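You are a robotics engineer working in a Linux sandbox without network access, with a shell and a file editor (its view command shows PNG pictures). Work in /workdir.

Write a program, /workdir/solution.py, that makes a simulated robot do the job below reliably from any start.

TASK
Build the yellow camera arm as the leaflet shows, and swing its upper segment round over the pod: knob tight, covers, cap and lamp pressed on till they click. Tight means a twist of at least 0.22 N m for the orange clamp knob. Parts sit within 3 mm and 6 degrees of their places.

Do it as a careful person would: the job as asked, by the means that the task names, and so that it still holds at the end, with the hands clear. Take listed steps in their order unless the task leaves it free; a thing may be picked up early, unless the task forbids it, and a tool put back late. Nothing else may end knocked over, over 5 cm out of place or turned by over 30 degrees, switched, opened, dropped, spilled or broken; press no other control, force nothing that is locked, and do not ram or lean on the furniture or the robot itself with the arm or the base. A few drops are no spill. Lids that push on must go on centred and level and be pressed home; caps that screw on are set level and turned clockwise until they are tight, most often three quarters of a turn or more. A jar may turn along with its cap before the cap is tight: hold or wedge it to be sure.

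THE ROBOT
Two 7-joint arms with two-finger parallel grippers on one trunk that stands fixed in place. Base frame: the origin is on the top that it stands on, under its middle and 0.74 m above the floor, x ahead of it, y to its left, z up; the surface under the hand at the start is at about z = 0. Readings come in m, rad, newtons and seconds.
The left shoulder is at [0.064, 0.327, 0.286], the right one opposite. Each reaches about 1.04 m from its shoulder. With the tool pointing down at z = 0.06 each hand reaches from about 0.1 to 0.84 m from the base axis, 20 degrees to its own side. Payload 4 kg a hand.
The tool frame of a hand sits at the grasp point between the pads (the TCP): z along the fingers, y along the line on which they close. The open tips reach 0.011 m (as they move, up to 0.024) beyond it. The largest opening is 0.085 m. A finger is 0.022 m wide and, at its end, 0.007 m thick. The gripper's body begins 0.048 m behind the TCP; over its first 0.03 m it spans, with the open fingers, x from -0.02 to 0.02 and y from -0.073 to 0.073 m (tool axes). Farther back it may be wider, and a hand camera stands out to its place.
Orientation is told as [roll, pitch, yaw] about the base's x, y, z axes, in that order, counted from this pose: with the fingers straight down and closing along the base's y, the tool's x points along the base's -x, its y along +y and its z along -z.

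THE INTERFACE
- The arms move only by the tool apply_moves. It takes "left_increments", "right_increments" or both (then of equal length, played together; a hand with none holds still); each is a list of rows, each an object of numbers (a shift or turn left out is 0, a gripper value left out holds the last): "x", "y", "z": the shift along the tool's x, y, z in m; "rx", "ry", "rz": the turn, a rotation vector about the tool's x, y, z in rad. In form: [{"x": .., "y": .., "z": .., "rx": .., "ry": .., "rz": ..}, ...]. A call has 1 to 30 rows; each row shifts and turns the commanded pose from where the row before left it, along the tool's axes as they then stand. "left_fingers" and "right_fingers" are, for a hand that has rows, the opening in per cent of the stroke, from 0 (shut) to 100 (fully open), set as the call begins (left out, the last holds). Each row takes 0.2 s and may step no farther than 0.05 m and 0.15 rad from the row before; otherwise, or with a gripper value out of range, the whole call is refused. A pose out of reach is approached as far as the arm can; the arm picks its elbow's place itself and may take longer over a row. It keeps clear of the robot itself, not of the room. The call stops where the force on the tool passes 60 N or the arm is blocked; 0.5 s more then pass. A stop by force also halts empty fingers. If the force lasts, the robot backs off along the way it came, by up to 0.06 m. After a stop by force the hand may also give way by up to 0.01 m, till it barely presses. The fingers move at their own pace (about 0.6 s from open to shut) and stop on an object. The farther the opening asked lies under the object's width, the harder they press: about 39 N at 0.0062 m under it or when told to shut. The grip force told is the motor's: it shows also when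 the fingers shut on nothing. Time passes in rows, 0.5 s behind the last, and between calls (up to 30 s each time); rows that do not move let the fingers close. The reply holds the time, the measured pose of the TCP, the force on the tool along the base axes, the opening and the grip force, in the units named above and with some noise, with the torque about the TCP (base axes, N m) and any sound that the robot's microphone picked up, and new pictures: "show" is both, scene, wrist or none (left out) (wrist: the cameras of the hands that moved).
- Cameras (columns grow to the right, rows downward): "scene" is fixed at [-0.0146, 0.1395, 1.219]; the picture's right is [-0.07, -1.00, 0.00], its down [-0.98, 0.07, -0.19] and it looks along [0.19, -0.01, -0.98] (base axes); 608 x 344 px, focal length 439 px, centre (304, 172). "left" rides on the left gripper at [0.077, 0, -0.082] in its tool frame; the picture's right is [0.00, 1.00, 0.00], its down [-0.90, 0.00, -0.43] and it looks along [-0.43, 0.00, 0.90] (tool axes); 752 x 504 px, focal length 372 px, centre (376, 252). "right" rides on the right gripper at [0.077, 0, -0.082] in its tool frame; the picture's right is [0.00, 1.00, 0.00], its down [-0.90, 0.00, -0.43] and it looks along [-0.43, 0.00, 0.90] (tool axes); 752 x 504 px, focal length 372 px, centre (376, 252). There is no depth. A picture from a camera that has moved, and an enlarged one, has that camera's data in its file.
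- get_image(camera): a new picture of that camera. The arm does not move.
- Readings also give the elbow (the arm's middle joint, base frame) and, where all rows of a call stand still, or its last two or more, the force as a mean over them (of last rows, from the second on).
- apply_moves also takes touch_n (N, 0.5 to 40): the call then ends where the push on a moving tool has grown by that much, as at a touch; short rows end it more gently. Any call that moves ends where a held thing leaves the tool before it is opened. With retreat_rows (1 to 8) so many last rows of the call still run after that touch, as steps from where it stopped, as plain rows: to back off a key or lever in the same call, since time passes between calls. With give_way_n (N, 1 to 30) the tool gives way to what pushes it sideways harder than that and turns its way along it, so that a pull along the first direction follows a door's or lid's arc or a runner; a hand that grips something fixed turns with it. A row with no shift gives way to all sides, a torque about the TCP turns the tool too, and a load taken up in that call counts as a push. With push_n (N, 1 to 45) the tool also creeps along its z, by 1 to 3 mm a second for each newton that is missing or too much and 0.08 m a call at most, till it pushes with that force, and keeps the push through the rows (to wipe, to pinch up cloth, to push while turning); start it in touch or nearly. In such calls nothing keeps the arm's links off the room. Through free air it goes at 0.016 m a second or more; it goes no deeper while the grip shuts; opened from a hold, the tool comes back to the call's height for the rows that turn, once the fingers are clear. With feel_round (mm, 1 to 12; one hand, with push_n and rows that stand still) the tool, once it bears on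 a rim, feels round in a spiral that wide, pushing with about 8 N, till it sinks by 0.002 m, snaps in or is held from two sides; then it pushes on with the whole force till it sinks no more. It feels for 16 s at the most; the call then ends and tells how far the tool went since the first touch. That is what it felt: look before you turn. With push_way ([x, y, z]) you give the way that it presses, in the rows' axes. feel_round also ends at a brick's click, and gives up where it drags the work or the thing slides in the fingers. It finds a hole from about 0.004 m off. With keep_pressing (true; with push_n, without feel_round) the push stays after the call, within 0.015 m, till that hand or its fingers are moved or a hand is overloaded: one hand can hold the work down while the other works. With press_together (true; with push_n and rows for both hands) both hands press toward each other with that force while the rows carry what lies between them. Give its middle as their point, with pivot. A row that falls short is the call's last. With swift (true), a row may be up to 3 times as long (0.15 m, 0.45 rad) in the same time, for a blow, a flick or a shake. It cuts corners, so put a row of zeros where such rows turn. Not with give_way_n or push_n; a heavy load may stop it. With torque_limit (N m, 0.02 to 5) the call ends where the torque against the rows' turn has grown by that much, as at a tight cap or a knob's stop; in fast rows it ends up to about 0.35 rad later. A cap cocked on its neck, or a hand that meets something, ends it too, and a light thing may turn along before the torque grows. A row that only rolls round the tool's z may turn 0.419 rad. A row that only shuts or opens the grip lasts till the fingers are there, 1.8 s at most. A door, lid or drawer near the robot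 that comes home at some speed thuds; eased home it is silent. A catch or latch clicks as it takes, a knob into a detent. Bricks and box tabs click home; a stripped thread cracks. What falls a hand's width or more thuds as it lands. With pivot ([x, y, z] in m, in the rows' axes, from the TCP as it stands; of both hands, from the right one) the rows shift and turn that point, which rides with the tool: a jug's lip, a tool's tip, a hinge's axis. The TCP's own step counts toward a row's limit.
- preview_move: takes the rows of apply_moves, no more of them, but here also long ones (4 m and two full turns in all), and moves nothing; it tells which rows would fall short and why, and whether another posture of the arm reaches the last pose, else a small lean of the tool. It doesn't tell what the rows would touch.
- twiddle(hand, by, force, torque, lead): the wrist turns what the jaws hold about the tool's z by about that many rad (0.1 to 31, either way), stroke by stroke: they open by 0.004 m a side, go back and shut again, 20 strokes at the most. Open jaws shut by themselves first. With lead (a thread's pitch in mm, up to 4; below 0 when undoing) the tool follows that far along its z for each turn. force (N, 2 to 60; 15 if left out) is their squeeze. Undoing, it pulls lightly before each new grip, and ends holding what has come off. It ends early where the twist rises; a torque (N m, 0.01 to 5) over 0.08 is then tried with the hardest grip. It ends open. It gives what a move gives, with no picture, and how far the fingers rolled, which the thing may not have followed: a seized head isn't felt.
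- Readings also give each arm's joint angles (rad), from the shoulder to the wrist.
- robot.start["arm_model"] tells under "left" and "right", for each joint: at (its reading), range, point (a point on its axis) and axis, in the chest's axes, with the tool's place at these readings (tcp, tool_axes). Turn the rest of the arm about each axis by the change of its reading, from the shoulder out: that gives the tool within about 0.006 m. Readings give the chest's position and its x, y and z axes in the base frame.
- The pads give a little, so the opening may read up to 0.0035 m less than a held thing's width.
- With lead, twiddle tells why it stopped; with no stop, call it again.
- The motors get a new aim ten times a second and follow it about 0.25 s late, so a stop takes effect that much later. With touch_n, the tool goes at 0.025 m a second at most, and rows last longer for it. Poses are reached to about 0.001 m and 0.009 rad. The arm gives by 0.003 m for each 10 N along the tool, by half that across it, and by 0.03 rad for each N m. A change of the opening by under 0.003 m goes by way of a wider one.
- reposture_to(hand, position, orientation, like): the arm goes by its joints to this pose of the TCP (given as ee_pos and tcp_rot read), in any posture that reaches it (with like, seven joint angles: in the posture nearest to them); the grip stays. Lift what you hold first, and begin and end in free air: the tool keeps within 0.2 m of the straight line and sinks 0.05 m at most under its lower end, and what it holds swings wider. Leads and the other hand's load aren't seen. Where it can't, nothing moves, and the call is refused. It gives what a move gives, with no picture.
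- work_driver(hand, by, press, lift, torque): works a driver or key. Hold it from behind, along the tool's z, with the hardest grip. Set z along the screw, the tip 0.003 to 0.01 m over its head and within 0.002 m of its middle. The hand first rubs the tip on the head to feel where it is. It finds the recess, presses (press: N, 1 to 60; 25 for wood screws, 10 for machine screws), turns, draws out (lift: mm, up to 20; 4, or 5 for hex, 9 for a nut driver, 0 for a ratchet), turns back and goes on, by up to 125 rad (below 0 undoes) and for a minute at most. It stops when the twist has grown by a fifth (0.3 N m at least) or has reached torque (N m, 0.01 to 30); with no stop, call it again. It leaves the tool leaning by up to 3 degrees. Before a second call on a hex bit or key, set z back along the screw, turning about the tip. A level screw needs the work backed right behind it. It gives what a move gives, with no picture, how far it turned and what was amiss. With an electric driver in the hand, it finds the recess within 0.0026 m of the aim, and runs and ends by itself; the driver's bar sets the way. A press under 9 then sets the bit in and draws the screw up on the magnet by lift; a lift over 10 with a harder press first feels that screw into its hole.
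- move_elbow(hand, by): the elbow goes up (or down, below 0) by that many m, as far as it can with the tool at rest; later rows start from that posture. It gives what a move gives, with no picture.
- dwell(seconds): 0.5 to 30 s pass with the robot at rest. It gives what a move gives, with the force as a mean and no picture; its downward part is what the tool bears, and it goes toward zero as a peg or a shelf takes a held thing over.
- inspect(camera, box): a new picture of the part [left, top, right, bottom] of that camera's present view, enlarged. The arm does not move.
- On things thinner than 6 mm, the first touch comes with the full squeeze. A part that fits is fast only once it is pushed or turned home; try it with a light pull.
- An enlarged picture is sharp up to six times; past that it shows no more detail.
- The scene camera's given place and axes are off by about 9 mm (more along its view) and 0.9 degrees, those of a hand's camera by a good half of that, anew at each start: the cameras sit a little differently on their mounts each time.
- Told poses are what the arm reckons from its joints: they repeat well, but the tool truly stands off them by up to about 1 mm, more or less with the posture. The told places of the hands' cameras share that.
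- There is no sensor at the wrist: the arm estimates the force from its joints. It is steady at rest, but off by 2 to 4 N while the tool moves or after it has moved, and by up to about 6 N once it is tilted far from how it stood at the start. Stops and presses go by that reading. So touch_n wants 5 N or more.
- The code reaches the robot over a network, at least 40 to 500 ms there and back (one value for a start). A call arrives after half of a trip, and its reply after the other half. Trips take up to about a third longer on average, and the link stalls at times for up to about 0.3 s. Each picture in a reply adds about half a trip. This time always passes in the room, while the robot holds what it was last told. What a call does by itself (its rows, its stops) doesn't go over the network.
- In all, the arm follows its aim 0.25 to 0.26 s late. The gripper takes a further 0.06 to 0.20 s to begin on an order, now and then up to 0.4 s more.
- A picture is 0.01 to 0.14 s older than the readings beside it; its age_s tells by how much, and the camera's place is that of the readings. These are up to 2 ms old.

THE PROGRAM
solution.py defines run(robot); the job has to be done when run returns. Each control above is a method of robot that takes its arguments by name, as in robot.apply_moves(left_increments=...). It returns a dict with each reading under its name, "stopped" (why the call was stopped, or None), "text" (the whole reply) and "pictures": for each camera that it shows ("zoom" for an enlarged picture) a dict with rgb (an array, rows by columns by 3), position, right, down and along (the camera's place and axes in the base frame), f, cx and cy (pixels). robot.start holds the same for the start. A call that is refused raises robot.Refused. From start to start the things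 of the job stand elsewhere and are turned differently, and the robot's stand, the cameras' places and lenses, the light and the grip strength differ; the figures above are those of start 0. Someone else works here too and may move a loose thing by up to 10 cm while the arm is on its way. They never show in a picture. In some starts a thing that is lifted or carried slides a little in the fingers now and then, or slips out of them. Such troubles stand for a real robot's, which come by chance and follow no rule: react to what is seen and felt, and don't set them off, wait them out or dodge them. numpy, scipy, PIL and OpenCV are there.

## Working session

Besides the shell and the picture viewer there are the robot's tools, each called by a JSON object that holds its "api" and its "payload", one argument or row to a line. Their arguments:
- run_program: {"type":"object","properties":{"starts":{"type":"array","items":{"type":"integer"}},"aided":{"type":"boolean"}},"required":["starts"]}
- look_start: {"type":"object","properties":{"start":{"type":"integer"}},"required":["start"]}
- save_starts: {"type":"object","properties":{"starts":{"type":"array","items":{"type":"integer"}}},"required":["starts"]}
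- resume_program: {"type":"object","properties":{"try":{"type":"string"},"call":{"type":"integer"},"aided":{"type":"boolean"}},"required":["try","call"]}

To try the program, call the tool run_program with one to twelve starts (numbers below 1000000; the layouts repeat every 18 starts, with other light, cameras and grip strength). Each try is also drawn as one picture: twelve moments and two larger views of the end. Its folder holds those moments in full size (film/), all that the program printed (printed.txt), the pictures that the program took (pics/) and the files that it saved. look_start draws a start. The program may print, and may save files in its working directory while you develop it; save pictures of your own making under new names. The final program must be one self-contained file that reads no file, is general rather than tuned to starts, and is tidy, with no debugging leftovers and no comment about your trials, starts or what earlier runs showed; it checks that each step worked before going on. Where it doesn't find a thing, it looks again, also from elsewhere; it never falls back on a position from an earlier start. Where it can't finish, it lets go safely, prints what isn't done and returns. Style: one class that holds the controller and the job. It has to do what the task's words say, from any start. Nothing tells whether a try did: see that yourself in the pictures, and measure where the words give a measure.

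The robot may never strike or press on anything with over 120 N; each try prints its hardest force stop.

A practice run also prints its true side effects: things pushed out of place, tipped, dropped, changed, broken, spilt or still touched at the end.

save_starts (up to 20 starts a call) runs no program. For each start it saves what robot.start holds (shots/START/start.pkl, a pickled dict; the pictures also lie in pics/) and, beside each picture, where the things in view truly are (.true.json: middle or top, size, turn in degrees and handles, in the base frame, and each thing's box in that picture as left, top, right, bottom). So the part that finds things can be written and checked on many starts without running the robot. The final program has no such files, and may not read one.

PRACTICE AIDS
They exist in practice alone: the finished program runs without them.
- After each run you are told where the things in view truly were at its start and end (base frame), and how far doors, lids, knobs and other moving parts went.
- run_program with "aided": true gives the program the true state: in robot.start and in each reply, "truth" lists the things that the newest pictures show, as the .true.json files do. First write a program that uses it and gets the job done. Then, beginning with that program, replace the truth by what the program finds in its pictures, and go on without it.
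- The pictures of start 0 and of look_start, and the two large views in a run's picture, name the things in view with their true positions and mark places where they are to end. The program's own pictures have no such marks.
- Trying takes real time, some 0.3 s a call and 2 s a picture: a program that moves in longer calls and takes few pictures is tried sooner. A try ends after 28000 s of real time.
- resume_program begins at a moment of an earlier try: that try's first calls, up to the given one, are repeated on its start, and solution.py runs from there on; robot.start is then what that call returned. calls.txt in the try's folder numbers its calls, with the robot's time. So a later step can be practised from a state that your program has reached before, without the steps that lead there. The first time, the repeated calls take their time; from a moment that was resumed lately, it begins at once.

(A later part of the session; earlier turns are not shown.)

{"api": "run_program", "payload": {
  "starts": [131,126,128,130,132,134,135,136,138,140],
  "aided": true
}}

```text
start 131: the program ran to its end; ended at 362 s after 178 calls; force stops 0; side effects: none; picture: runs/026_start131/film.png
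truly, at the start (base frame, m): bronze thrust ring middle [0.209, 0.704, 0.004], turned -139.0 degrees; yellow jointed arm middle [-0.17, -0.003, 0.025], turned -80.0 degrees; red locating pin middle [0.294, 0.611, 0.007], turned -8.0 degrees; test pod middle [0.23, -0.173, 0.022], turned 153.0 degrees; thick washer middle [-0.075, 0.577, 0.004], turned 51.0 degrees; nylon sleeve middle [0.327, -0.155, 0.015], turned -162.0 degrees; round camera middle [0.341, 0.444, 0.044], turned 152.0 degrees; orange clamp knob middle [0.023, 0.184, 0.014], turned -121.0 degrees; long cable cover middle [-0.008, 0.456, 0.007], turned 139.0 degrees; short cable cover middle [0.139, 0.001, 0.007], turned 130.0 degrees; grey elbow cap middle [0.103, -0.127, 0.008], turned 13.0 degrees; green signal lamp middle [-0.058, 0.166, 0.013], turned -165.0 degrees; insulating tape middle [0.4, 0.58, 0.01], turned -90.0 degrees; box of wood screws middle [0.41, 0.72, 0.026], turned -84.0 degrees; pen pot middle [0.425, 0.45, 0.049], turned -90.0 degrees; leaflet middle [0.374, 0.105, 0.133], turned -90.0 degrees
truly, at the end (base frame, m): yellow jointed arm middle [0.2, 0.257, 0.113], turned -90.0 degrees; red locating pin middle [0.294, 0.611, 0.007], turned -8.0 degrees; test pod middle [0.098, 0.09, 0.03], turned 23.0 degrees; thick washer middle [-0.075, 0.577, 0.004], turned 51.0 degrees; nylon sleeve middle [0.327, -0.155, 0.015], turned -162.0 degrees; round camera middle [0.341, 0.444, 0.044], turned 152.0 degrees; orange clamp knob middle [0.023, 0.184, 0.014], turned -121.0 degrees; long cable cover middle [-0.008, 0.456, 0.007], turned 139.0 degrees; short cable cover middle [0.135, -0.001, 0.007], turned 125.0 degrees; grey elbow cap middle [0.103, -0.127, 0.008], turned 13.0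 degrees; green signal lamp middle [-0.058, 0.166, 0.013], turned -165.0 degrees
truly, parts that move: camera arm upper segment turns from 0 (shut) to 120 (open) degrees: 0 at the start, 0 to 0.3 on the way, 0.1 at the end
Trouble: the pod was missed.
DROP arm mid
Trouble: the arm slipped out of the fingers.
The camera arm is built.

start 126: the program ran to its end; ended at 223 s after 108 calls; force stops 0; side effects: none; picture: runs/026_start126/film.png
truly, at the start (base frame, m): bronze thrust ring middle [0.153, 0.243, 0.004], turned 167.0 degrees; yellow jointed arm middle [0.322, -0.25, 0.025], turned -63.0 degrees; red locating pin middle [0.341, 0.431, 0.007], turned -141.0 degrees; test pod middle [0.412, -0.449, 0.022], turned -97.0 degrees; thick washer middle [0.437, 0.51, 0.004], turned -132.0 degrees; nylon sleeve middle [0.086, -0.172, 0.015], turned 97.0 degrees; round camera middle [0.166, 0.317, 0.044], turned 138.0 degrees; orange clamp knob middle [0.251, 0.262, 0.014], turned 94.0 degrees; long cable cover middle [0.267, 0.521, 0.007], turned -76.0 degrees; short cable cover middle [0.205, 0.036, 0.007], turned -1.0 degrees; grey elbow cap middle [0.253, 0.099, 0.008], turned -119.0 degrees; green signal lamp middle [0.191, -0.121, 0.013], turned 177.0 degrees; parts holder middle [0.455, 0.38, 0.013], turned -90.0 degrees; leaflet middle [0.624, -0.045, 0.133], turned -90.0 degrees; pen pot middle [0.675, 0.3, 0.049], turned -90.0 degrees; camera arm upper segment middle [0.351, -0.307, 0.049], turned to 0.0 degrees (shut 0.0, open 120.0)
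truly, at the end (base frame, m): yellow jointed arm middle [0.449, 0.108, 0.113], turned -90.0 degrees; red locating pin middle [0.341, 0.431, 0.007], turned -141.0 degrees; test pod middle [0.348, -0.058, 0.03], turned -37.0 degrees; thick washer middle [0.437, 0.51, 0.004], turned -132.0 degrees; nylon sleeve middle [0.086, -0.172, 0.015], turned 97.0 degrees; round camera middle [0.166, 0.317, 0.044], turned 138.0 degrees; orange clamp knob middle [0.251, 0.262, 0.014], turned 94.0 degrees; long cable cover middle [0.267, 0.521, 0.007], turned -76.0 degrees; short cable cover middle [0.205, 0.036, 0.007], turned -1.0 degrees; grey elbow cap middle [0.253, 0.099, 0.008], turned -119.0 degrees; green signal lamp middle [0.191, -0.121, 0.013], turned 177.0 degrees
truly, parts that move: camera arm upper segment turns from 0 (shut) to 120 (open) degrees: 0 at the start, 0 to 0 on the way, 0 at the end
DROP arm mid
Trouble: the arm slipped out of the fingers.
The camera arm is built.

start 128: the program ran to its end; ended at 536 s after 193 calls; force stops 0; side effects: none; picture: runs/026_start128/film.png
truly, at the start (base frame, m): bronze thrust ring middle [0.226, 0.288, 0.004], turned 101.0 degrees; yellow jointed arm middle [0.263, -0.24, 0.025], turned 14.0 degrees; red locating pin middle [0.393, 0.235, 0.008], turned -102.0 degrees; test pod middle [0.409, -0.388, 0.022], turned 166.0 degrees; thick washer middle [0.209, 0.392, 0.004], turned 108.0 degrees; nylon sleeve middle [0.198, -0.357, 0.015], turned -97.0 degrees; round camera middle [0.526, 0.369, 0.044], turned 72.0 degrees; orange clamp knob middle [0.408, 0.482, 0.014], turned -127.0 degrees; long cable cover middle [0.177, 0.119, 0.007], turned 11.0 degrees; short cable cover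 middle [0.506, -0.401, 0.007], turned 42.0 degrees; grey elbow cap middle [0.165, -0.102, 0.008], turned 95.0 degrees; green signal lamp middle [0.283, -0.367, 0.013], turned 113.0 degrees; camera arm upper segment middle [0.324, -0.225, 0.049], turned to 0.0 degrees (shut 0.0, open 120.0); leaflet middle [0.574, -0.095, 0.133], turned -90.0 degrees; parts holder middle [0.431, 0.303, 0.013], turned -88.0 degrees; tape measure middle [0.625, -0.41, 0.033], turned -110.0 degrees
truly, at the end (base frame, m): bronze thrust ring middle [0.4, 0.12, 0.084], turned 73.0 degrees; yellow jointed arm middle [0.4, 0.058, 0.113], turned -90.0 degrees; red locating pin middle [0.393, 0.235, 0.008], turned -102.0 degrees; test pod middle [0.298, -0.109, 0.03], turned -148.0 degrees; thick washer middle [0.209, 0.392, 0.004], turned 108.0 degrees; nylon sleeve middle [0.198, -0.357, 0.015], turned -97.0 degrees; round camera middle [0.526, 0.369, 0.044], turned 72.0 degrees; orange clamp knob middle [0.408, 0.482, 0.014], turned -127.0 degrees; long cable cover middle [0.177, 0.119, 0.007], turned 11.0 degrees; short cable cover middle [0.506, -0.401, 0.007], turned 42.0 degrees; grey elbow cap middle [0.165, -0.102, 0.008], turned 95.0 degrees; green signal lamp middle [0.283, -0.367, 0.013], turned 113.0 degrees
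truly, parts that move: camera arm upper segment turns from 0 (shut) to 120 (open) degrees: 0 at the start, 0 to 3.9 on the way, 0 at the end
DROP arm above
Trouble: the arm slipped out of the fingers.
The camera arm is built.

start 130: the program ran to its end; ended at 392 s after 172 calls; force stops 0; side effects: none; picture: runs/026_start130/film.png
truly, at the start (base frame, m): bronze thrust ring middle [0.118, 0.167, 0.004], turned -52.0 degrees; yellow jointed arm middle [0.259, -0.307, 0.025], turned -93.0 degrees; red locating pin middle [0.328, 0.278, 0.007], turned 119.0 degrees; test pod middle [0.372, -0.42, 0.022], turned 177.0 degrees; thick washer middle [0.218, 0.097, 0.004], turned -93.0 degrees; nylon sleeve middle [0.492, -0.518, 0.015], turned 76.0 degrees; round camera middle [0.255, 0.351, 0.044], turned 101.0 degrees; orange clamp knob middle [0.285, 0.164, 0.014], turned 84.0 degrees; long cable cover middle [0.294, 0.461, 0.007], turned -18.0 degrees; short cable cover middle [0.348, -0.245, 0.007], turned -27.0 degrees; grey elbow cap middle [0.24, -0.13, 0.008], turned 169.0 degrees; green signal lamp middle [0.179, -0.207, 0.013], turned -122.0 degrees; parts holder middle [0.455, 0.33, 0.013], turned -90.0 degrees; leaflet middle [0.618, -0.069, 0.133], turned -92.0 degrees; pen pot middle [0.675, 0.25, 0.049], turned -90.0 degrees; camera arm upper segment middle [0.256, -0.37, 0.049], turned to 0.0 degrees (shut 0.0, open 120.0)
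truly, at the end (base frame, m): yellow jointed arm middle [0.45, 0.057, 0.113], turned -90.0 degrees; red locating pin middle [0.328, 0.278, 0.007], turned 119.0 degrees; test pod middle [0.347, -0.109, 0.03], turned -140.0 degrees; thick washer middle [0.218, 0.097, 0.004], turned -93.0 degrees; nylon sleeve middle [0.492, -0.518, 0.015], turned 76.0 degrees; round camera middle [0.255, 0.351, 0.044], turned 101.0 degrees; orange clamp knob middle [0.285, 0.164, 0.014], turned 84.0 degrees; long cable cover middle [0.294, 0.461, 0.007], turned -18.0 degrees; short cable cover middle [0.348, -0.245, 0.007], turned -27.0 degrees; grey elbow cap middle [0.24, -0.13, 0.008], turned 169.0 degrees; green signal lamp middle [0.181, -0.21, 0.013], turned -117.0 degrees
truly, parts that move: camera arm upper segment turns from 0 (shut) to 120 (open) degrees: 0 at the start, 0 to 1.7 on the way, 0.1 at the end
DROP ring above
Trouble: the ring slipped out of the fingers.
DROP arm mid
Trouble: the arm slipped out of the fingers.
The camera arm is built.

start 132: the program ran to its end; ended at 440 s after 183 calls; force stops 0; side effects: none; picture: runs/026_start132/film.png
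truly, at the start (base frame, m): bronze thrust ring middle [0.116, 0.154, 0.004], turned 79.0 degrees; yellow jointed arm middle [0.23, -0.319, 0.025], turned 67.0 degrees; red locating pin middle [0.495, 0.212, 0.009], turned 83.0 degrees; test pod middle [0.407, -0.468, 0.022], turned 78.0 degrees; thick washer middle [0.561, 0.062, 0.004], turned -99.0 degrees; nylon sleeve middle [0.179, -0.148, 0.015], turned -162.0 degrees; round camera middle [0.306, 0.115, 0.044], turned 160.0 degrees; orange clamp knob middle [0.203, 0.085, 0.014], turned -21.0 degrees; long cable cover middle [0.404, 0.35, 0.007], turned 3.0 degrees; short cable cover middle [0.268, -0.564, 0.007], turned -162.0 degrees; green signal lamp middle [0.371, -0.345, 0.013], turned -59.0 degrees; leaflet middle [0.624, -0.245, 0.133], turned -90.0 degrees; camera arm upper segment middle [0.255, -0.261, 0.049], turned to 0.0 degrees (shut 0.0, open 120.0)
truly, at the end (base frame, m): bronze thrust ring middle [0.45, -0.03, 0.084], turned 23.0 degrees; yellow jointed arm middle [0.449, -0.093, 0.113], turned -91.0 degrees; red locating pin middle [0.495, 0.212, 0.009], turned 83.0 degrees; test pod middle [0.348, -0.259, 0.03], turned 93.0 degrees; thick washer middle [0.568, 0.106, 0.004], turned -97.0 degrees; nylon sleeve middle [0.179, -0.148, 0.015], turned -162.0 degrees; round camera middle [0.306, 0.115, 0.044], turned 160.0 degrees; orange clamp knob middle [0.203, 0.085, 0.014], turned -21.0 degrees; long cable cover middle [0.404, 0.35, 0.007], turned 3.0 degrees; short cable cover middle [0.268, -0.564, 0.007], turned -162.0 degrees; grey elbow cap middle [0.189, -0.519, 0.008], turned -91.0 degrees; green signal lamp middle [0.371, -0.345, 0.013], turned -59.0 degrees
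truly, parts that move: camera arm upper segment turns from 0 (shut) to 120 (open) degrees: 0 at the start, 0 to 0.8 on the way, 0.1 at the end
DROP ring above
Trouble: the ring slipped out of the fingers.
DROP arm above
Trouble: the arm slipped out of the fingers.
The camera arm is built.

start 134: the program ran to its end; ended at 200 s after 108 calls; force stops 0; side effects: none; picture: runs/026_start134/film.png
truly, at the start (base frame, m): bronze thrust ring middle [0.247, 0.18, 0.004], turned 87.0 degrees; yellow jointed arm middle [0.169, -0.094, 0.025], turned 117.0 degrees; red locating pin middle [0.334, 0.271, 0.007], turned 85.0 degrees; test pod middle [0.256, -0.327, 0.022], turned -87.0 degrees; thick washer middle [0.237, 0.109, 0.004], turned -38.0 degrees; nylon sleeve middle [0.458, -0.472, 0.015], turned 118.0 degrees; round camera middle [0.136, 0.252, 0.044], turned -131.0 degrees; orange clamp knob middle [0.331, 0.384, 0.014], turned -41.0 degrees; long cable cover middle [0.268, 0.527, 0.007], turned 2.0 degrees; short cable cover middle [0.355, -0.392, 0.007], turned -166.0 degrees; grey elbow cap middle [0.456, -0.274, 0.008], turned 66.0 degrees; green signal lamp middle [0.465, -0.335, 0.013], turned -145.0 degrees; tape measure middle [0.675, -0.36, 0.033], turned -110.0 degrees; leaflet middle [0.619, -0.029, 0.133], turned -90.0 degrees; two-way radio middle [0.67, -0.48, 0.093], turned -78.0 degrees; camera arm upper segment middle [0.14, -0.038, 0.049], turned to 0.0 degrees (shut 0.0, open 120.0)
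truly, at the end (base frame, m): bronze thrust ring middle [0.45, 0.17, 0.084], turned 92.0 degrees; yellow jointed arm middle [0.45, 0.108, 0.113], turned -90.0 degrees; red locating pin middle [0.334, 0.271, 0.007], turned 85.0 degrees; test pod middle [0.348, -0.059, 0.03], turned -73.0 degrees; thick washer middle [0.237, 0.109, 0.004], turned -38.0 degrees; nylon sleeve middle [0.458, -0.472, 0.015], turned 118.0 degrees; round camera middle [0.136, 0.252, 0.044], turned -131.0 degrees; orange clamp knob middle [0.331, 0.384, 0.014], turned -41.0 degrees; long cable cover middle [0.268, 0.527, 0.007], turned 2.0 degrees; short cable cover middle [0.355, -0.392, 0.007], turned -166.0 degrees; grey elbow cap middle [0.456, -0.274, 0.008], turned 66.0 degrees; green signal lamp middle [0.465, -0.335, 0.013], turned -145.0 degrees
truly, parts that move: camera arm upper segment turns from 0 (shut) to 120 (open) degrees: 0 at the start, 0 to 0.1 on the way, 0 at the end
DROP arm look
Trouble: the arm slipped out of the fingers.
The camera arm is built.

start 135: the program ran to its end; ended at 225 s after 109 calls; force stops 0; side effects: none; picture: runs/026_start135/film.png
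truly, at the start (base frame, m): bronze thrust ring middle [0.217, -0.227, 0.004], turned 139.0 degrees; yellow jointed arm middle [0.506, -0.532, 0.025], turned -52.0 degrees; test pod middle [0.695, -0.421, 0.022], turned -54.0 degrees; thick washer middle [0.014, 0.103, 0.004], turned 77.0 degrees; nylon sleeve middle [0.382, -0.366, 0.015], turned -163.0 degrees; round camera middle [0.116, -0.053, 0.044], turned -170.0 degrees; orange clamp knob middle [0.148, 0.06, 0.014], turned 141.0 degrees; long cable cover middle [0.03, -0.124, 0.007], turned -178.0 degrees; short cable cover middle [0.731, -0.348, 0.007], turned -175.0 degrees; grey elbow cap middle [0.371, -0.283, 0.008], turned 156.0 degrees; green signal lamp middle [0.431, -0.324, 0.013], turned 36.0 degrees; leaflet middle [0.614, -0.015, 0.133], turned -45.0 degrees; camera arm upper segment middle [0.544, -0.582, 0.049], turned to 0.0 degrees (shut 0.0, open 120.0)
truly, at the end (base frame, m): bronze thrust ring middle [0.34, 0.014, 0.084], turned 169.0 degrees; yellow jointed arm middle [0.384, -0.03, 0.113], turned -45.0 degrees; test pod middle [0.43, -0.221, 0.03], turned -39.0 degrees; thick washer middle [0.014, 0.103, 0.004], turned 77.0 degrees; nylon sleeve middle [0.382, -0.366, 0.015], turned -163.0 degrees; round camera middle [0.116, -0.053, 0.044], turned -170.0 degrees; orange clamp knob middle [0.148, 0.06, 0.014], turned 141.0 degrees; long cable cover middle [0.03, -0.124, 0.007], turned -178.0 degrees; short cable cover middle [0.731, -0.348, 0.007], turned -175.0 degrees; grey elbow cap middle [0.371, -0.283, 0.008], turned 156.0 degrees; green signal lamp middle [0.431, -0.324, 0.013], turned 36.0 degrees
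truly, parts that move: camera arm upper segment turns from 0 (shut) to 120 (open) degrees: 0 at the start, 0 to 0.3 on the way, 0.1 at the end
DROP arm mid
Trouble: the arm slipped out of the fingers.
The camera arm is built.

start 136: the program ran to its end; ended at 390 s after 173 calls; force stops 0; side effects: none; picture: runs/026_start136/film.png
truly, at the start (base frame, m): bronze thrust ring middle [0.316, 0.413, 0.004], turned -158.0 degrees; yellow jointed arm middle [0.118, -0.059, 0.025], turned 88.0 degrees; red locating pin middle [0.232, 0.15, 0.007], turned -63.0 degrees; test pod middle [0.45, -0.372, 0.022], turned 43.0 degrees; thick washer middle [0.55, 0.356, 0.004], turned -106.0 degrees; nylon sleeve middle [0.263, -0.03, 0.015], turned 156.0 degrees; round camera middle [0.579, 0.443, 0.044], turned 132.0 degrees; orange clamp knob middle [0.27, 0.651, 0.014], turned -86.0 degrees; long cable cover middle [0.232, 0.311, 0.007], turned -86.0 degrees; short cable cover middle [0.221, -0.155, 0.007], turned -169.0 degrees; grey elbow cap middle [0.38, -0.125, 0.008], turned 150.0 degrees; green signal lamp middle [0.489, -0.196, 0.013], turned 54.0 degrees; leaflet middle [0.617, 0.056, 0.133], turned -89.0 degrees; camera arm upper segment middle [0.119, 0.004, 0.049], turned to 0.0 degrees (shut 0.0, open 120.0); parts holder middle [0.455, 0.48, 0.013], turned -90.0 degrees
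truly, at the end (base frame, m): yellow jointed arm middle [0.45, 0.208, 0.113], turned -90.0 degrees; red locating pin middle [0.232, 0.15, 0.007], turned -63.0 degrees; test pod middle [0.352, 0.046, 0.035], turned 81.0 degrees; thick washer middle [0.55, 0.356, 0.004], turned -106.0 degrees; nylon sleeve middle [0.263, -0.03, 0.015], turned 156.0 degrees; round camera middle [0.579, 0.443, 0.044], turned 132.0 degrees; orange clamp knob middle [0.27, 0.651, 0.014], turned -86.0 degrees; long cable cover middle [0.232, 0.311, 0.007], turned -86.0 degrees; short cable cover middle [0.221, -0.155, 0.007], turned -169.0 degrees; grey elbow cap middle [0.38, -0.125, 0.008], turned 150.0 degrees; green signal lamp middle [0.489, -0.196, 0.013], turned 54.0 degrees
truly, parts that move: camera arm upper segment turns from 0 (shut) to 120 (open) degrees: 0 at the start, 0 to 0.2 on the way, 0 at the end
DROP ring above
Trouble: the ring slipped out of the fingers.
DROP arm mid
Trouble: the arm slipped out of the fingers.
The camera arm is built.

start 138: the program ran to its end; ended at 271 s after 132 calls; force stops 0; side effects: none; picture: runs/026_start138/film.png
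truly, at the start (base frame, m): bronze thrust ring middle [0.181, 0.116, 0.004], turned -70.0 degrees; yellow jointed arm middle [0.184, -0.236, 0.025], turned 93.0 degrees; red locating pin middle [0.561, 0.283, 0.007], turned 176.0 degrees; test pod middle [0.552, -0.364, 0.022], turned -114.0 degrees; thick washer middle [0.297, 0.426, 0.004], turned 82.0 degrees; nylon sleeve middle [0.352, -0.169, 0.015], turned 167.0 degrees; round camera middle [0.336, 0.342, 0.044], turned -63.0 degrees; orange clamp knob middle [0.279, 0.074, 0.014], turned 121.0 degrees; long cable cover middle [0.176, 0.415, 0.007], turned 91.0 degrees; short cable cover middle [0.184, -0.021, 0.007], turned -14.0 degrees; grey elbow cap middle [0.289, -0.351, 0.008], turned -82.0 degrees; green signal lamp middle [0.385, -0.262, 0.013], turned -3.0 degrees; camera arm upper segment middle [0.181, -0.173, 0.049], turned to 0.0 degrees (shut 0.0, open 120.0); leaflet middle [0.617, -0.011, 0.133], turned -90.0 degrees; parts holder middle [0.455, 0.38, 0.013], turned -90.0 degrees
truly, at the end (base frame, m): bronze thrust ring middle [0.45, 0.17, 0.084], turned -127.0 degrees; yellow jointed arm middle [0.45, 0.107, 0.113], turned -90.0 degrees; red locating pin middle [0.561, 0.283, 0.007], turned 176.0 degrees; test pod middle [0.347, -0.058, 0.03], turned -70.0 degrees; thick washer middle [0.297, 0.426, 0.004], turned 82.0 degrees; nylon sleeve middle [0.352, -0.169, 0.015], turned 167.0 degrees; round camera middle [0.336, 0.342, 0.044], turned -63.0 degrees; orange clamp knob middle [0.279, 0.074, 0.014], turned 121.0 degrees; long cable cover middle [0.176, 0.415, 0.007], turned 91.0 degrees; short cable cover middle [0.184, -0.021, 0.007], turned -14.0 degrees; grey elbow cap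 middle [0.289, -0.351, 0.008], turned -82.0 degrees; green signal lamp middle [0.385, -0.262, 0.013], turned -3.0 degrees
truly, parts that move: camera arm upper segment turns from 0 (shut) to 120 (open) degrees: 0 at the start, 0 to 0.2 on the way, 0 at the end
DROP ring above
Trouble: the ring slipped out of the fingers.
DROP arm look
Trouble: the arm slipped out of the fingers.
The camera arm is built.

start 140: the program ran to its end; ended at 407 s after 186 calls; force stops 0; side effects: none; picture: runs/026_start140/film.png
truly, at the start (base frame, m): bronze thrust ring middle [0.068, 0.168, 0.004], turned -124.0 degrees; yellow jointed arm middle [0.169, -0.538, 0.025], turned -86.0 degrees; red locating pin middle [0.197, -0.091, 0.011], turned -149.0 degrees; test pod middle [0.317, -0.511, 0.022], turned -121.0 degrees; thick washer middle [0.042, -0.231, 0.004], turned 21.0 degrees; nylon sleeve middle [0.26, -0.621, 0.015], turned 99.0 degrees; long cable cover middle [0.003, -0.102, 0.007], turned -83.0 degrees; short cable cover middle [0.0, -0.478, 0.007], turned 57.0 degrees; grey elbow cap middle [0.385, -0.608, 0.008], turned -73.0 degrees; pen pot middle [0.575, 0.0, 0.049], turned -90.0 degrees; insulating tape middle [0.55, 0.13, 0.01], turned -90.0 degrees; leaflet middle [0.526, -0.359, 0.133], turned -89.0 degrees; parts holder middle [0.355, 0.08, 0.013], turned -90.0 degrees; camera arm upper segment middle [0.174, -0.601, 0.049], turned to 0.0 degrees (shut 0.0, open 120.0); box of wood screws middle [0.56, 0.27, 0.026], turned -84.0 degrees
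truly, at the end (base frame, m): bronze thrust ring middle [0.35, -0.13, 0.084], turned 174.0 degrees; yellow jointed arm middle [0.35, -0.192, 0.113], turned -90.0 degrees; red locating pin middle [0.177, -0.012, 0.007], turned -180.0 degrees; test pod middle [0.248, -0.36, 0.03], turned -90.0 degrees; thick washer middle [0.042, -0.231, 0.004], turned 21.0 degrees; nylon sleeve middle [0.24, -0.644, 0.015], turned 112.0 degrees; round camera middle [0.268, 0.055, 0.044], turned 101.0 degrees; orange clamp knob middle [0.107, -0.168, 0.014], turned -12.0 degrees; long cable cover middle [0.003, -0.102, 0.007], turned -83.0 degrees; short cable cover middle [0.0, -0.478, 0.007], turned 57.0 degrees; grey elbow cap middle [0.385, -0.608, 0.008], turned -73.0 degrees; green signal lamp middle [0.149, -0.239, 0.013], turned 124.0 degrees
truly, parts that move: camera arm upper segment turns from 0 (shut) to 120 (open) degrees: 0 at the start, 0 to 0.8 on the way, 0 at the end
Trouble: the ring slipped out of the fingers.
DROP arm mid
Trouble: the arm slipped out of the fingers.
The camera arm is built.
```

```bash
cd /workdir/dev; for s in 131 126 128 130 132 134 135 136 138 140; do f=../runs/026_start$s/log.txt; n=$(grep -n "DROP arm" $f | cut -d: -f1); echo "$s: $(tail -n +$n $f | grep 'PLAN.*(\|=====' | sed -e 's/^ *[0-9.]* //; s/PLAN //; s/\[0.0, 0.0\] //; s/===== \([a-z]*\) .*/|/' | tr '\n' ' ' | cut -c1-330)"; done; f=../runs/026_start136/log.txt; n=$(grep -n "===== pod" $f | tail -1| cut -d: -f1); tail -n +$n $f | cut -c1-150
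```

```text
131: | arm True lean 0 ('right', 1.1, 0.2) | 
126: | arm True lean 0 ('right', 0.1, 0.0) | 
128: | arm False [0.0, 13.0] lean 178 ('left', 2.5, 21.9) | arm False lean 178 ('left', 1.6, 16.5) | arm False lean 178 ('left', 0.7, 16.6) | arm False lean 90 ('left', 0.6, 13.4) | arm True lean 0 ('left', 1.9, 15.0) | 
130: | arm False lean 93 ('left', 2.1, 3.9) | arm False lean 93 ('left', 0.2, 3.7) | arm True lean 0 ('left', 1.4, 15.0) | 
132: | arm False lean 101 ('left', 2.3, 11.3) | arm False lean 98 ('left', 0.4, 8.1) | arm True lean 0 ('right', 1.0, 0.0) | 
134: | arm True lean 0 ('left', 0.3, 0.0) | 
135: | arm True lean 1 ('right', 0.8, 15.0) | 
136: | arm False lean 88 ('left', 0.2, 3.7) | arm True lean 1 ('left', 0.2, 0.8) | 
138: | arm True lean 0 ('left', 0.3, 0.0) | 
140: | arm False lean 83 ('right', 0.7, 15.4) | arm False lean 89 ('right', 0.7, 15.2) | arm True lean 0 ('right', 0.2, 0.0) | 
 372.5 ===== pod #163
 375.6  #164 apply l increment=8 p [327.0, 29.4, 171.7] w60.9 g0 F [0.2, -0.7, -2.0]   
 377.5  #165 apply l increment=1 fingers=100.0 p [326.4, 28.3, 171.6] w85.3 g0 F [0.0, -0.7, -1.6]   
 378.6 VIEW 28 left zoom 2.4
 378.6    fit pod [4.3, -1.3, 1.0, 0.0, 0.0, 0.0] sup 0.35 n 422 err [-1.0, -2.1, -4.0] tilt 59
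 379.8  #168 apply l increment=2 p [318.0, 33.2, 103.1] w85.3 g0 F [0.9, 0.4, -2.0]   
 380.8 VIEW 29 left zoom 2.4
 380.8    fit pod [1.4, -1.8, 0.7, 0.0, 0.0, 0.0] sup 0.45 n 519 err [0.3, -3.9, -4.1] tilt 59
 382.2  #171 apply l increment=3 p [317.4, 34.8, 222.3] w85.3 g0 F [0.4, 0.0, -2.9]   
 386.4  #172 repos l  p [397.6, 528.6, 241.6] w85.3 g0 F [0.3, -0.9, -1.7]   
 390.4  #173 repos l  p [-67.1, 705.5, 267.8] w85.3 g0 F [2.5, -0.8, -0.7]   
 390.4 PRINT The camera arm is built.
 390.4 CPU 92
```

```bash
cd /workdir/dev; wc -l src/*; cat build.py; cat tail.py; ls /workdir/runs | tail -5
```

```text
  108 src/10_head.py
  105 src/20_shapes.py
  319 src/30_motion.py
  234 src/40_edges.py
  345 src/50_finding.py
  395 src/60_handling.py
  125 src/70_job.py
 1631 total
"""build.py [devfile]: joins dev/src/*.py (and a dev tail) into solution.py; the plain join goes to dev/core.py"""
import glob,sys
src=''.join(open(f).read() for f in sorted(glob.glob('/workdir/dev/src/*.py')))
open('/workdir/dev/core.py','w').write(src)
if len(sys.argv)>1 and sys.argv[1]=='core': sys.exit()
tail=''.join('\n\n'+open(f).read() for f in sys.argv[1:])
open('/workdir/solution.py','w').write(src+tail)
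def run(robot):
    CameraArmBuilder(robot).run()
026_start134
026_start135
026_start136
026_start138
026_start140
```

```bash
cd /workdir/dev; cat src/70_job*
```

```text
    # ---- The job

    def leave_in_place(self, name):
        """Presses or screws home a part that has dropped into its place; returns False if it has to come out again."""
        if not self.at_place(name):
            return False
        *aside, height = (self.poses[name] - self.place_of(name))[:3, 3]
        goal, arm = shift(*aside) @ self.place_of(name), None
        if name == 'knob' and (plan := self.plan(name, True)):
            arm = plan.arm
            self.set_fingers(arm, 0.056)
            self.travel(arm, plan.q[3])
            self.glide(arm, plan.way[0], pace=0.01)
            self.tighten(arm, goal, height)
        elif name in PRESS_SPOTS and len(self.failures) % 2 == 0:
            arm = self.press(name, goal)
        elif name in (*PRESS_SPOTS, 'knob') or height > 0.003:
            return False
        self.forget(name)
        self.check_place(arm, name, goal)
        return True

    def mount(self, name):
        """One try at getting a part into its place, or else into a better pose; returns whether it is in."""
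        arm = next((arm for arm in self.arms if arm.held), None)
        if arm is None:
            spread = self.examine(name)
            if self.leave_in_place(name):
                return True
            arm = self.fetch(name, spread)
            if arm is None:
                return False
        if not arm.tries:
            self.set_down(arm)
            return False
        arm.tries -= 1
        self.put(arm)
        return True

    def swing_way(self):
        """Poses of the upper segment from where it is to its detent, and back about the post till the head is over the pod."""
        upper, post = self.poses['upper'], shift(*self.poses['rig'][:3, 3])
        angle = (heading(upper[:, 0]) - heading(post[:, 3] - upper[:, 3]) + 1) % (2 * np.pi) - 1
        swung = upper @ turn('z', SWING - angle)
        head, pod = (inv(post) @ pose for pose in (swung @ PARTS['sleeve'].place, self.poses['pod']))
        back = (heading(pod[:, 3]) - heading(head[:, 3]) + np.pi) % (2 * np.pi) - np.pi
        arc = upper @ turn('z', np.linspace(0, SWING - angle, 25))
        return np.array([*arc, post @ turn('z', back) @ inv(post) @ swung]), angle, back

    def swing_plan(self):
        """The cheapest hold on the free end of the upper segment, for its whole way or else for half of it."""
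        way, options = self.swing_way()[0], []
        grips = np.array([shift(x, 0, 0.0405 + 0.011 * (np.cos(tilt) + abs(np.sin(tilt)))) @ turn('z', yaw) @ DOWN @ turn('y', tilt)
                          @ shift(z=-0.011) for x in (0.1, 0.07) for yaw in (0, np.pi) for tilt in TILTS[:5]])
        for arm, last in ((arm, last) for arm in self.arms for last in (26, 13)):
            ways = way[:last:4] @ grips[:, None]
            ways = np.concatenate([ways[:, :1], shift(z=0.06) @ ways[:, :1], ways[:, 1:], shift(z=0.06) @ ways[:, -1:]], 1)
            q, costs = self.rate(arm, ways, 0.056, {'upper'})
            costs += 6 * (1 + grips[:, 2, 2]) - 20 * grips[:, 0, 3] - 0.3 * last
            options.append(Record(arm=arm, last=last, cost=costs.min(), q=q[costs.argmin()], grip=grips[costs.argmin()]))
        return self.cheapest(options)

    def swing(self):
        """Returns whether a look shows the upper segment over the pod, and swings it there if not."""
        plan, upper = self.swing_plan(), self.poses['upper']
        if plan is None:
            raise RuntimeError('no hand can get at the upper segment')
        arm = plan.arm
        self.set_fingers(arm, 0.056)
        self.travel(arm, plan.q[1])
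        found = self.refit(self.look(arm, self.bounds('upper', upper)), 'upper', upper, (0.003, 0.003, 0, 0, 0, 0.03))
        self.poses['upper'] = found.pose
        way, angle, back = self.swing_way()
        self.poses['lower'] = found.pose @ turn('z', -angle)
        if found.support < 0.4:
            raise RuntimeError('the upper segment is not where it was thought to be')
        if angle > SWING - 1.5 * DEG and abs(back) < 0.4 * DEG:
            return True
        self.glide(arm, way[0] @ plan.grip, pace=0.015)
        self.set_fingers(arm, 0.036)
        self.glide(arm, *way[1:plan.last][::1 if angle < SWING - 10 * DEG else 8] @ plan.grip)
        self.poses['upper'] = way[plan.last - 1]
        self.set_fingers(arm, 0.056)
        self.glide(arm, shift(z=0.06) @ arm.pose, pace=0.02)
        return False

    def persist(self, tries, step, *arguments):
        """Runs a step till it tells that it is done, anew after each trouble; returns whether it got done."""
        for _ in range(tries):
            try:
                if step(*arguments):
                    return True
            except self.troubles as trouble:
                print(f'Trouble: {trouble}.')
        return False

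    def build(self):
        """Takes the leaflet's steps in their order, for as long as each works.

        Where the yellow arm has had a fall, it may have knocked the pod out of its seat, so that is seen to again.
        """
        while self.to_do:
            name, self.failures, self.heard = self.to_do[0], [], ''
            if not (self.persist(8, self.swing) if name == 'swing' else self.persist(14, self.mount, name)):
                return
            if self.to_do.pop(0) == 'arm':
                self.poses['lower'] = self.poses['upper'] = self.poses.pop('arm')
                self.to_do[:0] = ['pod'] if 'arm' in self.fallen else []

    def stand_back(self):
        """Sets down what a hand still holds, and takes both hands away from the work."""
        for arm in self.arms:
            if arm.held:
                self.set_down(arm)
        for arm in self.arms:
            if 'rig' in self.poses and not arm.parked:
                self.park(arm)
        return True

    def run(self):
        if self.persist(3, self.survey):
            self.build()
        self.persist(3, self.stand_back)
        print(f'Not done: {", ".join(dict.fromkeys(self.to_do))}.' if self.to_do else 'The camera arm is built.')
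```

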